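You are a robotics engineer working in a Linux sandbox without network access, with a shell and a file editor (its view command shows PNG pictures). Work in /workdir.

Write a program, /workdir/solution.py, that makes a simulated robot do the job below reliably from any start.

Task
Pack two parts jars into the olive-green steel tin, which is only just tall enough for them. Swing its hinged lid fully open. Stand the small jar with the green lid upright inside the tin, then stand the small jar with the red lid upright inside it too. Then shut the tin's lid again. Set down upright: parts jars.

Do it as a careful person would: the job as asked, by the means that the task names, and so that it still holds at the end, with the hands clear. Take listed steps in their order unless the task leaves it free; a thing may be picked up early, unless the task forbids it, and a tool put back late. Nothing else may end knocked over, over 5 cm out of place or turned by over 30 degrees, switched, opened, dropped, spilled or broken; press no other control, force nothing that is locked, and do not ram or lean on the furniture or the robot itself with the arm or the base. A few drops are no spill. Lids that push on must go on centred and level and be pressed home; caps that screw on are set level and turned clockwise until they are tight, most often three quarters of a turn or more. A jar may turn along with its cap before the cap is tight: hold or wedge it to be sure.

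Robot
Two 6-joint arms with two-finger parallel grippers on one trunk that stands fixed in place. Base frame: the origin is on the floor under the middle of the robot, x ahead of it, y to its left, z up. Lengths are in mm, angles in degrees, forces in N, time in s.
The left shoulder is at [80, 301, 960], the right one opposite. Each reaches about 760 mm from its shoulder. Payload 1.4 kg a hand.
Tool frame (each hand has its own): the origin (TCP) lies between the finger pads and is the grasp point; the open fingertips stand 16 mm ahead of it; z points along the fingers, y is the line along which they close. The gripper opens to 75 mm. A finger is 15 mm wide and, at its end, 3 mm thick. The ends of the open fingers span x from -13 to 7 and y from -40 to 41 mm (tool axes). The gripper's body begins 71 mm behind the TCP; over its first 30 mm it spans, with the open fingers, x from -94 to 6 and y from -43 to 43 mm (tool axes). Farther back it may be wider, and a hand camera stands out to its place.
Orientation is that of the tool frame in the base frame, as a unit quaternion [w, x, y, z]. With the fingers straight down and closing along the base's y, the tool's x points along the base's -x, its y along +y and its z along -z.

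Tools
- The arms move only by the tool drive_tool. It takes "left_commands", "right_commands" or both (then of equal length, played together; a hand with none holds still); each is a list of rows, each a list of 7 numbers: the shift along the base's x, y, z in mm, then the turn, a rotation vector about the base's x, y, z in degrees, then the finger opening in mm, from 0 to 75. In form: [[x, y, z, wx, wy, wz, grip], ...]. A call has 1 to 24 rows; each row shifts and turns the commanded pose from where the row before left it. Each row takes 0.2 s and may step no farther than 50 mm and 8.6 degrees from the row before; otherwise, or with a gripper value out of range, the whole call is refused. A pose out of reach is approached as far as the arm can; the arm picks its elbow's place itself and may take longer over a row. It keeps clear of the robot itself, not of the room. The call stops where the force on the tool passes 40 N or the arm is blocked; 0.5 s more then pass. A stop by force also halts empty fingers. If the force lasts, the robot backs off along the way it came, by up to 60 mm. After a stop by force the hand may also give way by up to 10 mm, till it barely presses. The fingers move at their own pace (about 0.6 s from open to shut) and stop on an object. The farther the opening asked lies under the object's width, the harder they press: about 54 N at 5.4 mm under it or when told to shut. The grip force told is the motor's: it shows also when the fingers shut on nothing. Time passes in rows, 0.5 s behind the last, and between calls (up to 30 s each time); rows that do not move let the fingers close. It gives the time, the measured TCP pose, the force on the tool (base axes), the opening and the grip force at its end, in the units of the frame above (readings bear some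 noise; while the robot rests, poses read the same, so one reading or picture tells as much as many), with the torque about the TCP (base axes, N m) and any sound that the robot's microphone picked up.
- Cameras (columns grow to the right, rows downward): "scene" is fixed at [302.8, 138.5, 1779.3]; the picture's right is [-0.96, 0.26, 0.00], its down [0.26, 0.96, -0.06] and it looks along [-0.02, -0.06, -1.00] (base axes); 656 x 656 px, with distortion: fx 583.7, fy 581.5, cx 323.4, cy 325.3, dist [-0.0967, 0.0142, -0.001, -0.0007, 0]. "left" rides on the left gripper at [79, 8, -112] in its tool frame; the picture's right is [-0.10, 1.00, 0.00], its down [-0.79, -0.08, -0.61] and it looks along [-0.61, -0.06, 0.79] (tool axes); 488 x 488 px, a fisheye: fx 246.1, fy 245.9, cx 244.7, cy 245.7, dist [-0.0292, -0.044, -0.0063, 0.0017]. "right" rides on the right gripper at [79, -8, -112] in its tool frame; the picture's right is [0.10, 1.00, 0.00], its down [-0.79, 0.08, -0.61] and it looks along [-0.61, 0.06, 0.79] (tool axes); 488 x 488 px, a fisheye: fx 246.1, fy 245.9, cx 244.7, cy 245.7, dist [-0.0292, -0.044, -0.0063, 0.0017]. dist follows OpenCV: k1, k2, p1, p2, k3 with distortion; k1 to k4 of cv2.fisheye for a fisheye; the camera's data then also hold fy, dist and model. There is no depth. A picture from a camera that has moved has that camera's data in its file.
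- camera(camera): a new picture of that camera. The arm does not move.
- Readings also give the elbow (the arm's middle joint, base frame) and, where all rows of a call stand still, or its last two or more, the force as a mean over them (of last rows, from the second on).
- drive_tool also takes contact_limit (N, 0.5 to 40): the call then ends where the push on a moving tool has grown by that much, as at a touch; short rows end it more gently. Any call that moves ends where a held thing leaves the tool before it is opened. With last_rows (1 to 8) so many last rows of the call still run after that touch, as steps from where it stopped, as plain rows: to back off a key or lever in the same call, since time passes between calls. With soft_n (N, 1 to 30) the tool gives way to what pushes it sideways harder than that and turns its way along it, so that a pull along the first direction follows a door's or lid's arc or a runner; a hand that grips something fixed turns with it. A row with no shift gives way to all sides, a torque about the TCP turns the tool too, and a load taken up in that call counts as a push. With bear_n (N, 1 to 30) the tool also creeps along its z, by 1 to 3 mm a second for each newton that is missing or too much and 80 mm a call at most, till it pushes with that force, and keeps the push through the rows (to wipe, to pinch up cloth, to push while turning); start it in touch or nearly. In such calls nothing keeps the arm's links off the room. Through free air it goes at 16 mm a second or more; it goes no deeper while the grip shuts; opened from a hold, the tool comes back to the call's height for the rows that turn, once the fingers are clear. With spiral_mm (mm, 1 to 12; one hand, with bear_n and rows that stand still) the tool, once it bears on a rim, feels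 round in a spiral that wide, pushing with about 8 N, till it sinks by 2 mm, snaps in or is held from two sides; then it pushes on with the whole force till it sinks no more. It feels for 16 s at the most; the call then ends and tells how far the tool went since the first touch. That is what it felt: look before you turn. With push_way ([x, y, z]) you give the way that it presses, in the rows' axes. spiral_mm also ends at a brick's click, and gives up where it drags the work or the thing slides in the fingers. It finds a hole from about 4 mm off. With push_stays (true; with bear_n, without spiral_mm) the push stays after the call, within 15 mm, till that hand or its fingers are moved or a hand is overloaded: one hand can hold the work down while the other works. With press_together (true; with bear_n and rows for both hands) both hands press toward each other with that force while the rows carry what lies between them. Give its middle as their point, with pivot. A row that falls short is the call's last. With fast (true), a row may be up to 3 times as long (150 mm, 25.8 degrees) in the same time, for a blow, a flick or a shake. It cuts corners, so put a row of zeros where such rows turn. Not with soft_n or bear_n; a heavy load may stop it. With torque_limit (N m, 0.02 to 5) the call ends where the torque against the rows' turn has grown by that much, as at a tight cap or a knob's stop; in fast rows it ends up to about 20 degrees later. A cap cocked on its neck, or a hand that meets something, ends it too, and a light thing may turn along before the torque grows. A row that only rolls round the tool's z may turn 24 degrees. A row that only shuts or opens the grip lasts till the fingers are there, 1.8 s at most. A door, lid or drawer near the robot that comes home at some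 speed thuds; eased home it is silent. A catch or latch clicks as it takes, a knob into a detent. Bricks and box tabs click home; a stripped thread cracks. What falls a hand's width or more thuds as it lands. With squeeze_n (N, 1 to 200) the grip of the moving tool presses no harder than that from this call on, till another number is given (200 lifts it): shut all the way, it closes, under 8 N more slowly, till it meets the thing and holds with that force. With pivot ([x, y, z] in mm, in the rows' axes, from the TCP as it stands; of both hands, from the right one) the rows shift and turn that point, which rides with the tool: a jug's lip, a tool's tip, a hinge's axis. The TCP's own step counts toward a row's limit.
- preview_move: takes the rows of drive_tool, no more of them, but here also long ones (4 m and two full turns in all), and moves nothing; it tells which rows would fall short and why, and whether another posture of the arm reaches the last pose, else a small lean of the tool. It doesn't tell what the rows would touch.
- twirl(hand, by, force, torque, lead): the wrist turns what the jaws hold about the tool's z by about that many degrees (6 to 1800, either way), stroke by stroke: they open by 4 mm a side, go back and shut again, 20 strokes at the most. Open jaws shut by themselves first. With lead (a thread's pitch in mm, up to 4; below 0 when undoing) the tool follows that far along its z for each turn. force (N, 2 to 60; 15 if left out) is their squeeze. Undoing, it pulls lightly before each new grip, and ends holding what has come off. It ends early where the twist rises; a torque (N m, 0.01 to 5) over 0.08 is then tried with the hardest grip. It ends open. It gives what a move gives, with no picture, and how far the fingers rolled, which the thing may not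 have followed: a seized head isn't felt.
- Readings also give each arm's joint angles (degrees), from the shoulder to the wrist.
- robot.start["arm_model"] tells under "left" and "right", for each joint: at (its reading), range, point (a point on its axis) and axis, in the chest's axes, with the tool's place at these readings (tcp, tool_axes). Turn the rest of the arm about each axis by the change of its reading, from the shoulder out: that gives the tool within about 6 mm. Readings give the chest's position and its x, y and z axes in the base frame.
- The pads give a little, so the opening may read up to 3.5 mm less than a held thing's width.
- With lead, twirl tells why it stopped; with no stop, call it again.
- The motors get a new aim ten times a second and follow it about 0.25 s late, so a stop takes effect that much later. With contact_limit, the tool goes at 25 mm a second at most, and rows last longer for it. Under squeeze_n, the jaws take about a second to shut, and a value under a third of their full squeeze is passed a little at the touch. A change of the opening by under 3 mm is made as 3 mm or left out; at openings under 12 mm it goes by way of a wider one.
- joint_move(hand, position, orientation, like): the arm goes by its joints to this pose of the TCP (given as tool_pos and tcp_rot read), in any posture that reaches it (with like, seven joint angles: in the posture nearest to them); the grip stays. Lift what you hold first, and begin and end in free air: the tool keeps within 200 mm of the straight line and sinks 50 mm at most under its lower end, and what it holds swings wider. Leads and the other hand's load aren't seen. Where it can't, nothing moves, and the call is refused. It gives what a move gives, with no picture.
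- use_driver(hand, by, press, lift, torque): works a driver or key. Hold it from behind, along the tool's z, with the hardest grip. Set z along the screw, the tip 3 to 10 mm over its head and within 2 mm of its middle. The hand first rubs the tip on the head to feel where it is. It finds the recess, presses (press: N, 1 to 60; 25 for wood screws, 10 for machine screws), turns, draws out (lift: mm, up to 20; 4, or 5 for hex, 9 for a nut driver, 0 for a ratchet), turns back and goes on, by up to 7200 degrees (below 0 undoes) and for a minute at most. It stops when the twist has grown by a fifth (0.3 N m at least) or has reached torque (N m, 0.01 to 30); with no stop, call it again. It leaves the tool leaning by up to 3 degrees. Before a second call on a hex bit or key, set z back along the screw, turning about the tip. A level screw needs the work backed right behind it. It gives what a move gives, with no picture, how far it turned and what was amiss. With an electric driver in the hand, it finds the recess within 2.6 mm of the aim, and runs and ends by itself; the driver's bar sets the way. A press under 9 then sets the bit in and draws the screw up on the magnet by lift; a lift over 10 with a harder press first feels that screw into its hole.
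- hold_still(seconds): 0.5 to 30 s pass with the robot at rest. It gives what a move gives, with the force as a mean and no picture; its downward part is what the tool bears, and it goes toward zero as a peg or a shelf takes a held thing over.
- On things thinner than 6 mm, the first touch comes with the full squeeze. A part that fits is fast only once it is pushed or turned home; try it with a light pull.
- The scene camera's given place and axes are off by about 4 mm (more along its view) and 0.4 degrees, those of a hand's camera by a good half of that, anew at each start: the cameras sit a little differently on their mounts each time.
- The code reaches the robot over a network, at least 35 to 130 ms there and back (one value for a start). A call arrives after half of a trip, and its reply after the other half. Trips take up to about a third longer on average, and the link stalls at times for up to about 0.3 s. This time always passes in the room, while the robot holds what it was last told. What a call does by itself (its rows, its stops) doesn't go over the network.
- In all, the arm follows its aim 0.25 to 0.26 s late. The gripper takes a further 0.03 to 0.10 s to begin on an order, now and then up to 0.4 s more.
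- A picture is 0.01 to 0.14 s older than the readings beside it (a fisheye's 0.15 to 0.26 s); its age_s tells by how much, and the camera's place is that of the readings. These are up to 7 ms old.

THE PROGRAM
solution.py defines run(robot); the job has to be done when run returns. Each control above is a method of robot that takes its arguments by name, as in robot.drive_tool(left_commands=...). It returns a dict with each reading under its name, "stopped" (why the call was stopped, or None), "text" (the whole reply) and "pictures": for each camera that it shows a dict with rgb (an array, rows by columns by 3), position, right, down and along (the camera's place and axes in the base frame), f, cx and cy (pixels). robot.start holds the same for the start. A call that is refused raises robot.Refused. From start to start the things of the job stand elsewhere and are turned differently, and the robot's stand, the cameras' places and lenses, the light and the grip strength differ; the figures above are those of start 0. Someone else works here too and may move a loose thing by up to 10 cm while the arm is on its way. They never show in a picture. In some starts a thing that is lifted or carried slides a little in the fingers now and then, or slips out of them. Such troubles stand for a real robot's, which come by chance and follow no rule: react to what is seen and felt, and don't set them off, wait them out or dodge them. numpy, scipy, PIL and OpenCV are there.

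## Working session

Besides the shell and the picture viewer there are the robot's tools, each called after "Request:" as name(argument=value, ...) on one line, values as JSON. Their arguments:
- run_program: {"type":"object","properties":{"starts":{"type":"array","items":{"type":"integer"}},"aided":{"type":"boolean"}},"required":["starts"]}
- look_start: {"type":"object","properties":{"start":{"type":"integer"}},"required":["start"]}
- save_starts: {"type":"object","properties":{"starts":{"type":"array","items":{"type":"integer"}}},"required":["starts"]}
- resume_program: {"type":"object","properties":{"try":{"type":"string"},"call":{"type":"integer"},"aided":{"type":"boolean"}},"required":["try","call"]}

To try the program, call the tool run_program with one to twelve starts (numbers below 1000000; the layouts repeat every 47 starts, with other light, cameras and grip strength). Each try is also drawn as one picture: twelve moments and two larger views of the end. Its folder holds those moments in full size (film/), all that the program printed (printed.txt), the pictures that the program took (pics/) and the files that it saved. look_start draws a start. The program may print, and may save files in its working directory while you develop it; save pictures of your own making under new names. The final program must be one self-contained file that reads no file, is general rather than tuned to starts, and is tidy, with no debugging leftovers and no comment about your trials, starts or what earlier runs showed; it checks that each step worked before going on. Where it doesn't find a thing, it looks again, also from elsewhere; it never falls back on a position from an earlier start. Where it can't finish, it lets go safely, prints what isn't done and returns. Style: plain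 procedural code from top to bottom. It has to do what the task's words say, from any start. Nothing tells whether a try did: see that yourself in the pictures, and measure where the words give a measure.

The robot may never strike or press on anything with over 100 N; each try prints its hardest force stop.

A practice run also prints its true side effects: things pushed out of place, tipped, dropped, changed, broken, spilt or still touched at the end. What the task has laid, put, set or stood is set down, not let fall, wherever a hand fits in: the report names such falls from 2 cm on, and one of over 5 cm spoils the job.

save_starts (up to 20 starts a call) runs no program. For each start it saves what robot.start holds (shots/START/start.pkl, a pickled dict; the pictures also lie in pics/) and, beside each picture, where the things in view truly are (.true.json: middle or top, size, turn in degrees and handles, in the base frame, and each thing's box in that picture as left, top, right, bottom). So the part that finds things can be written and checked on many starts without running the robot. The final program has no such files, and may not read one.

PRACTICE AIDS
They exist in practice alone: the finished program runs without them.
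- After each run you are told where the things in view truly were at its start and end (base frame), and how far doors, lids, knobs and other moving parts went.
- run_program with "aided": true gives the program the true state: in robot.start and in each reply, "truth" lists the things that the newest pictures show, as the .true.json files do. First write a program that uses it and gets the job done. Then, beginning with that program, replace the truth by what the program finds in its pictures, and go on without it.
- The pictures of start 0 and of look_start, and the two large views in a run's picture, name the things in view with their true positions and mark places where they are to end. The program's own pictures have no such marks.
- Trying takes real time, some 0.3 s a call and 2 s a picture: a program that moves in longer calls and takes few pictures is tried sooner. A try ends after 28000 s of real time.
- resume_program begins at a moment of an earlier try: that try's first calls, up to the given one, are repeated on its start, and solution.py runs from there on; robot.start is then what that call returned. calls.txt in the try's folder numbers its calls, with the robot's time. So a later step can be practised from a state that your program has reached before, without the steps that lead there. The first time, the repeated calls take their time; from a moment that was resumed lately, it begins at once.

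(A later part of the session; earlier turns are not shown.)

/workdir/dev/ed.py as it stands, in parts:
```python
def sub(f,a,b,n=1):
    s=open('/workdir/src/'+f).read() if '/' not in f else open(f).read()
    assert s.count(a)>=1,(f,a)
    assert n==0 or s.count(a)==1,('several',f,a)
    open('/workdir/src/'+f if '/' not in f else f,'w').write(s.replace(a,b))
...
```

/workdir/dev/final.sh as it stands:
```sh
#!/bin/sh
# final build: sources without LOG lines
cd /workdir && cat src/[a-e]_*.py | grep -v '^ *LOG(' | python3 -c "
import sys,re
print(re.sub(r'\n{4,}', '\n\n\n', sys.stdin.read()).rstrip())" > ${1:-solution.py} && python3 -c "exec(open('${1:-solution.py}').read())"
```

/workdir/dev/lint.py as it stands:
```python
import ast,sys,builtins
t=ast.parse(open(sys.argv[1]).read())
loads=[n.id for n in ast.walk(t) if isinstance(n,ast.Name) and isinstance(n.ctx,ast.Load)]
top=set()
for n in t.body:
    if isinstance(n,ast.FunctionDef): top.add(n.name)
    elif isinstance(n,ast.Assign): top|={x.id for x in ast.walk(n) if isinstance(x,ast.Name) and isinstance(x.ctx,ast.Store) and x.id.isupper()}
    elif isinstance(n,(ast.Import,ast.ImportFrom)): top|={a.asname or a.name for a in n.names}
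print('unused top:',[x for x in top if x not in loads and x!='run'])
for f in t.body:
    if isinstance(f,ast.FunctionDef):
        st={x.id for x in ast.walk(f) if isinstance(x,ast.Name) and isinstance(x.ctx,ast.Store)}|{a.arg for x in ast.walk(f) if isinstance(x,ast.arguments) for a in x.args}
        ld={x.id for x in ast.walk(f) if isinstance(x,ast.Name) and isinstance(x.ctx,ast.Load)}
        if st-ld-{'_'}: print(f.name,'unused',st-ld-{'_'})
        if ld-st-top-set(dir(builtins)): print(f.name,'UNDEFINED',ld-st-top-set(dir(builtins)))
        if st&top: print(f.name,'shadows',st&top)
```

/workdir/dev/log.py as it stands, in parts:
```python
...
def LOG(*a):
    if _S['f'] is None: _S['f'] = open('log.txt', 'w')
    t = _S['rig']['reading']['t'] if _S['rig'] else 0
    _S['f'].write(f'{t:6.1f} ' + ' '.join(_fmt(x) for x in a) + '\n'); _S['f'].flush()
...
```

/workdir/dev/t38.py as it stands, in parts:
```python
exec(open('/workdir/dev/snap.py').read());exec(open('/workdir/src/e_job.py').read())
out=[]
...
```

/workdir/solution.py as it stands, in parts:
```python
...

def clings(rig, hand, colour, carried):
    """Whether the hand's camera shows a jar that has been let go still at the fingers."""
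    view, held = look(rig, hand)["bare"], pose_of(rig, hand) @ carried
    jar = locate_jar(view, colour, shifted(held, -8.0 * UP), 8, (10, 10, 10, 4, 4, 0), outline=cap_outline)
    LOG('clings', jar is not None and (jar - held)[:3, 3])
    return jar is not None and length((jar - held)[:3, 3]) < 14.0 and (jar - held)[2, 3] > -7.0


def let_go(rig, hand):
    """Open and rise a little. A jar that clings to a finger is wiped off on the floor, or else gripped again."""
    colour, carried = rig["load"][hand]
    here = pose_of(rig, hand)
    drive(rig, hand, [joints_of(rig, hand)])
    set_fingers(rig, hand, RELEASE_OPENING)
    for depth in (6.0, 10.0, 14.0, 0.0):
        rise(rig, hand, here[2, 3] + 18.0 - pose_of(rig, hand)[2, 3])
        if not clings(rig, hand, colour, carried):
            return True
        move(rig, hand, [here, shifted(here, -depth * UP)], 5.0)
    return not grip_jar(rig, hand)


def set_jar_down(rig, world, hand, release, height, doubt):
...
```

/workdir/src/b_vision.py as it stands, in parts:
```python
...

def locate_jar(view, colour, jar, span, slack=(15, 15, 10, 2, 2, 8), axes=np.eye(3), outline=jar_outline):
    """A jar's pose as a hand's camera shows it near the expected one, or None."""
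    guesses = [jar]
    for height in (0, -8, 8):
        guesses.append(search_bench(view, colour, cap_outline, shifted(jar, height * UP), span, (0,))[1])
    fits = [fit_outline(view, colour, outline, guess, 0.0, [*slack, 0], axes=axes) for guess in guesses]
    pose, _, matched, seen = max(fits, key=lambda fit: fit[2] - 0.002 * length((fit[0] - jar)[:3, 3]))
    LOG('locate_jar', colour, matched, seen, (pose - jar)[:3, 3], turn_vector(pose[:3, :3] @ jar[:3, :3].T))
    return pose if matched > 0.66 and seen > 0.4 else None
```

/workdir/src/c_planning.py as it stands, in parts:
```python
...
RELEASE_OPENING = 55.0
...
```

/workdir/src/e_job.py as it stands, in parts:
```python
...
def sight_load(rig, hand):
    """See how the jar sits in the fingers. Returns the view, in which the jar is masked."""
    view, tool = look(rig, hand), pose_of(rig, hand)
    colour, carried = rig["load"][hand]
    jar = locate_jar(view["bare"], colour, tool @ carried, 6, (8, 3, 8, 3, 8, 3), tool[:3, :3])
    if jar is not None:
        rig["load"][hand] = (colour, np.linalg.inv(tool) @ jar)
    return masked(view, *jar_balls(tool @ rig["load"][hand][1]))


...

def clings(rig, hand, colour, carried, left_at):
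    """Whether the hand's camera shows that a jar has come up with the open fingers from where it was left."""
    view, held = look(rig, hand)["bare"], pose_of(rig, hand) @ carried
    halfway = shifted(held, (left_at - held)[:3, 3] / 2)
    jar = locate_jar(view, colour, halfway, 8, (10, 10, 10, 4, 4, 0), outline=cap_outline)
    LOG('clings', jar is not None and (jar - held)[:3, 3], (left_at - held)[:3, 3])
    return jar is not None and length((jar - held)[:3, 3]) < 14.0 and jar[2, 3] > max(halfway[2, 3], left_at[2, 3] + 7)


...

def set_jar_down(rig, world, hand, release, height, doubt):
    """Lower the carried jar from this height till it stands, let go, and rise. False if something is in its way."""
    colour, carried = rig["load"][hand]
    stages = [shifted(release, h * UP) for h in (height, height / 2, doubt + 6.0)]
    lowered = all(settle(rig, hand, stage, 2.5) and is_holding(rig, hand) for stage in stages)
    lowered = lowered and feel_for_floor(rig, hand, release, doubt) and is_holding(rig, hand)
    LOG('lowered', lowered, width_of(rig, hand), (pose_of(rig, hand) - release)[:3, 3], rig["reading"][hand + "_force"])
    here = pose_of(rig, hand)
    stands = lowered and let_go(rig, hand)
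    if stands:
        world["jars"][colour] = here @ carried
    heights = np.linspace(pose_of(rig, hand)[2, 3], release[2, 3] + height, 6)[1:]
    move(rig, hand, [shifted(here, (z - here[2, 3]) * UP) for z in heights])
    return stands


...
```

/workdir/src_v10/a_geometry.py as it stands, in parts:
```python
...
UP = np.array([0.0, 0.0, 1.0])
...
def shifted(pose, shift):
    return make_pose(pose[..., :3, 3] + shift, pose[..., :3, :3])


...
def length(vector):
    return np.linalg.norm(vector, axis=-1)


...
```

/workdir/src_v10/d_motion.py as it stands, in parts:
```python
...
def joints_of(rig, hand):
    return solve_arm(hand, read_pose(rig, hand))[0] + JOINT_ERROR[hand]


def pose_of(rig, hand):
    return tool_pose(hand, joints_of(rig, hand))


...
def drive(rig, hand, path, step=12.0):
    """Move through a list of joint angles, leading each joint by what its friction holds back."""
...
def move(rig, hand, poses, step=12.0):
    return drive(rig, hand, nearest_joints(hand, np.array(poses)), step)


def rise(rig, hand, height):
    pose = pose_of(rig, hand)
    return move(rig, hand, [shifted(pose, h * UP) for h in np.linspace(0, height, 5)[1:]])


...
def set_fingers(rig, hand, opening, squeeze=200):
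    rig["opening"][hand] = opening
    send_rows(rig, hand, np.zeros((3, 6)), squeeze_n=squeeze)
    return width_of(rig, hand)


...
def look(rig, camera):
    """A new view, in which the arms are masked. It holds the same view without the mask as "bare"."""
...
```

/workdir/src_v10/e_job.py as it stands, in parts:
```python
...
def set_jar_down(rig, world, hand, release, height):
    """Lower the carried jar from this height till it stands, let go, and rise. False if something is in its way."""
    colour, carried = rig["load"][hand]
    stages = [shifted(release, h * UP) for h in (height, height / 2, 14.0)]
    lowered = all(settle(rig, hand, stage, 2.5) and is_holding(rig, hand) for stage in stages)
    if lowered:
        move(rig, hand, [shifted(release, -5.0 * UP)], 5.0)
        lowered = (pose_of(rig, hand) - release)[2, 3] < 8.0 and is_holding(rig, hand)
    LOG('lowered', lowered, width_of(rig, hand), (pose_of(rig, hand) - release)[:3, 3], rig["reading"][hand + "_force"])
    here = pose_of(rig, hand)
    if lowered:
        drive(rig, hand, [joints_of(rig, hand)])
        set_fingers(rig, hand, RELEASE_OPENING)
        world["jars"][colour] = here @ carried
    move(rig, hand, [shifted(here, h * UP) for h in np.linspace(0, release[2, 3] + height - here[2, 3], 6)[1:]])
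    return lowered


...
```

View /workdir/pics/a.png

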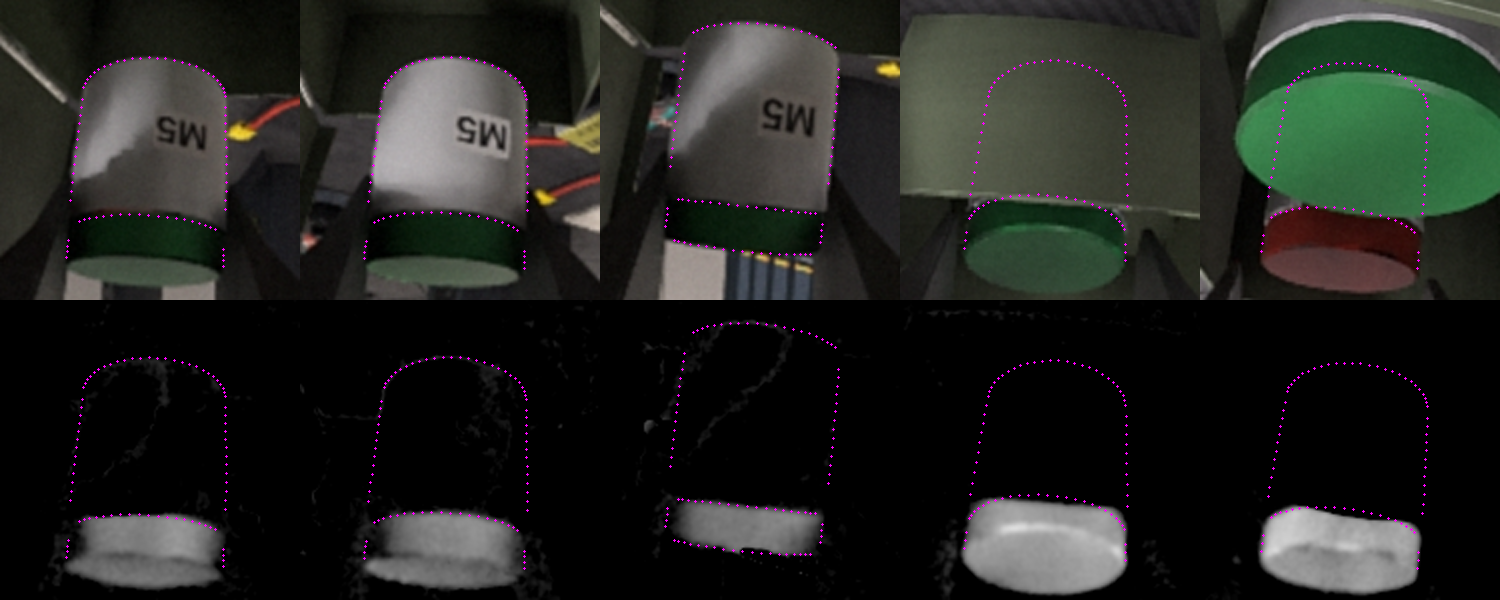

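```bash
cd /workdir && python3 - <<'E'
p='/workdir/src/e_job.py'
s=open(p).read()
a=s.index('def clings(');b=s.index('def set_jar_down(')
s=s[:a]+'''def clings(rig, hand, colour, carried):
    """Whether the hand's camera shows a jar that has been let go still at the fingers."""
    view, held = look(rig, hand)["bare"], pose_of(rig, hand) @ carried
    jar = locate_jar(view, colour, shifted(held, -8.0 * UP), 8, (10, 10, 10, 4, 4, 0), outline=cap_outline)
    LOG('clings', jar is not None and (jar - held)[:3, 3])
    return jar is not None and length((jar - held)[:3, 3]) < 14.0 and (jar - held)[2, 3] > -6.0


def let_go(rig, hand):
    """Open the fingers and rise a little. A jar that comes up with a finger is wiped off on the floor."""
    colour, carried = rig["load"][hand]
    here = pose_of(rig, hand)
    drive(rig, hand, [joints_of(rig, hand)])
    set_fingers(rig, hand, RELEASE_OPENING)
    for depth in (9.0, 12.0, 16.0):
        rise(rig, hand, here[2, 3] + 20.0 - pose_of(rig, hand)[2, 3])
        if not clings(rig, hand, colour, carried):
            break
        move(rig, hand, [here, shifted(here, -depth * UP)], 5.0)


'''+s[b:]
open(p,'w').write(s)
exec(open('/workdir/dev/ed.py').read())
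sub(E,'''    stands = lowered and let_go(rig, hand)
    if stands:
        world''','''    if lowered:
        let_go(rig, hand)
        world''')
sub(E,'''    return stands
''','''    return lowered
''')
sub(E,'''tool @ carried, 6, (8, 3, 8, 3, 8, 3), tool[:3, :3])''','''tool @ carried, 6, (8, 3, 8, 3, 8, 3), tool[:3, :3], least_match=0.56)''')
sub(B,'''axes=np.eye(3), outline=jar_outline):
    """A jar's pose''','''axes=np.eye(3), outline=jar_outline,
               least_match=0.66):
    """A jar's pose''')
sub(B,"return pose if matched > 0.66 and seen > 0.4 else None","return pose if matched > least_match and seen > 0.4 else None")
E
dev/build.sh && sed -n '/^def feel_for_floor/,/^def confirm_packed/p' src/e_job.py; dev/final.sh /tmp/f.py && python3 dev/lint.py /tmp/f.py; awk 'length>120' /tmp/f.py; python3 dev/pick.py 21 32 10 29 12 37 0 20 1 2 25 34
```

```text
def feel_for_floor(rig, hand, release, doubt):
    """Sink toward a pose whose height is in doubt by so much, till the tool lags. False if it is held up too high."""
    for height in np.arange(doubt - 13.0, -doubt, -8.0):
        move(rig, hand, [shifted(release, height * UP)], 5.0)
        above = (pose_of(rig, hand) - release)[2, 3]
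        if above > height + 3.5:
            break
    return above < doubt


def clings(rig, hand, colour, carried):
    """Whether the hand's camera shows a jar that has been let go still at the fingers."""
    view, held = look(rig, hand)["bare"], pose_of(rig, hand) @ carried
    jar = locate_jar(view, colour, shifted(held, -8.0 * UP), 8, (10, 10, 10, 4, 4, 0), outline=cap_outline)
    LOG('clings', jar is not None and (jar - held)[:3, 3])
    return jar is not None and length((jar - held)[:3, 3]) < 14.0 and (jar - held)[2, 3] > -6.0


def let_go(rig, hand):
    """Open the fingers and rise a little. A jar that comes up with a finger is wiped off on the floor."""
    colour, carried = rig["load"][hand]
    here = pose_of(rig, hand)
    drive(rig, hand, [joints_of(rig, hand)])
    set_fingers(rig, hand, RELEASE_OPENING)
    for depth in (9.0, 12.0, 16.0):
        rise(rig, hand, here[2, 3] + 20.0 - pose_of(rig, hand)[2, 3])
        if not clings(rig, hand, colour, carried):
            break
        move(rig, hand, [here, shifted(here, -depth * UP)], 5.0)


def set_jar_down(rig, world, hand, release, height, doubt):
    """Lower the carried jar from this height till it stands, let go, and rise. False if something is in its way."""
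    colour, carried = rig["load"][hand]
    stages = [shifted(release, h * UP) for h in (height, height / 2, doubt + 6.0)]
    lowered = all(settle(rig, hand, stage, 2.5) and is_holding(rig, hand) for stage in stages)
    lowered = lowered and feel_for_floor(rig, hand, release, doubt) and is_holding(rig, hand)
    LOG('lowered', lowered, width_of(rig, hand), (pose_of(rig, hand) - release)[:3, 3], rig["reading"][hand + "_force"])
    here = pose_of(rig, hand)
    if lowered:
        let_go(rig, hand)
        world["jars"][colour] = here @ carried
    heights = np.linspace(pose_of(rig, hand)[2, 3], release[2, 3] + height, 6)[1:]
    move(rig, hand, [shifted(here, (z - here[2, 3]) * UP) for z in heights])
    return lowered


def confirm_packed(rig, world, hand, colour):
unused top: []
send_rows UNDEFINED {'options'}
[471290, 538887, 239193, 610653, 539572, 807685, 521183, 489713, 492702, 501586, 11023, 278932]
```

```bash
cd /workdir && cat dev/grips.py | cut -c1-200; python3 dev/grips.py runs/03[2-9]* runs/04[0126]* 2>&1 | cut -c1-170 | head -70; sed -n '/^def body_balls/,/^def /p;/^FINGER\|^HAND_\|^GRIPPER/,+6p' src/a_geometry.py
```

```text
import glob,re,sys,numpy as np
for f in sys.argv[1:]:
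    t=open(f+'/log.txt').read(); out=[]
    for m in re.finditer(r' grip True ([\d.]+) ([\d.]+)[^\n]*\n(.*?)(?: lowered \w+ ([\d.]+)| survey )',t,re.S):
        j=re.search(r'locate_jar (\w+) ([\d.]+) [\d.]+ \[([^\]]*)\] \[([^\]]*)\]',m[3])
        out.append(f"{m[1][:4]}@{m[2][:2]}N->{m[4]} slide {np.linalg.norm(np.array(j[3].split(),float)):.0f}mm {np.linalg.norm(np.array(j[4].split(),float)):.0f}deg" if j else 'no sight')
    print(f[5:],' | '.join(out))
032_start222829 43.6@50N->43.50 slide 5mm 3deg | 43.2@50N->43.20 slide 3mm 2deg
032_start349076 43.5@55N->43.50 slide 1mm 2deg | 43.6@54N->43.60 slide 2mm 1deg
032_start355558 44.4@49N->44.40 slide 1mm 1deg | 44.9@50N->44.90 slide 1mm 1deg
032_start68314 44.1@50N->44.10 slide 1mm 1deg | 44.5@50N->44.50 slide 0mm 0deg
032_start750689 44.8@49N->44.80 slide 2mm 4deg | 44.8@48N->44.80 slide 5mm 2deg
032_start923039 44.8@53N->44.80 slide 1mm 1deg | 44.4@52N->44.10 slide 2mm 1deg
033_start103072 44.4@49N->44.40 slide 2mm 1deg | 44.4@48N->44.40 slide 3mm 1deg
033_start461364 43.8@50N->43.80 slide 2mm 3deg | 43.8@51N->43.80 slide 3mm 2deg
033_start591080 44.4@54N->44.00 slide 4mm 1deg | 44.0@53N->44.00 slide 1mm 2deg
033_start677176 44.0@51N->44.00 slide 2mm 2deg | 43.4@52N->43.40 slide 2mm 2deg
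033_start697303 44.0@56N->44.00 slide 4mm 1deg | 44.7@58N->44.70 slide 1mm 0deg
033_start738374 44.6@52N->42.50 slide 9mm 4deg | 44.6@51N->44.60 slide 2mm 2deg
033_start783453 42.9@57N->42.60 slide 1mm 2deg | 44.1@55N->44.10 slide 3mm 1deg
033_start936394 43.4@57N->43.40 slide 3mm 2deg | 44.2@57N->44.20 slide 2mm 1deg
034_start170438 43.2@57N->43.20 slide 3mm 2deg | 43.6@57N->43.60 slide 3mm 0deg
034_start414230 45.5@55N->42.50 slide 3mm 1deg | 44.7@54N->44.70 slide 2mm 2deg
034_start600158 44.7@56N->44.70 slide 4mm 1deg | 44.9@57N->44.90 slide 4mm 1deg
034_start783453 42.9@57N->42.90 slide 2mm 4deg | 44.5@56N->44.10 slide 4mm 5deg
034_start813776 44.2@49N->44.00 slide 1mm 4deg | 43.5@49N->43.20 slide 4mm 1deg
Traceback (most recent call last):
  File "/workdir/dev/grips.py", line 3, in <module>
    t=open(f+'/log.txt').read(); out=[]
      ~~~~^^^^^^^^^^^^^^
FileNotFoundError: [Errno 2] No such file or directory: 'runs/035_start414230/log.txt'
HAND_CAMERA = np.array([79.0, 0.0, -112.0])
JOINT_ERROR = {hand: np.zeros(6) for hand in HANDS}   # true minus read angles, learnt from the hands' cameras
UP = np.array([0.0, 0.0, 1.0])
HALF_TURN = np.diag([-1.0, -1.0, 1.0, 1.0])


# ---------------------------------------------------------------- poses
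def body_balls(hand, poses, opening):
    balls = hand_balls(hand, opening)
    centres, radii = arm_balls(hand, poses)
    return np.concatenate([apply(poses, balls[:, :3]), centres], -2), np.concatenate([balls[:, 3], radii])
```

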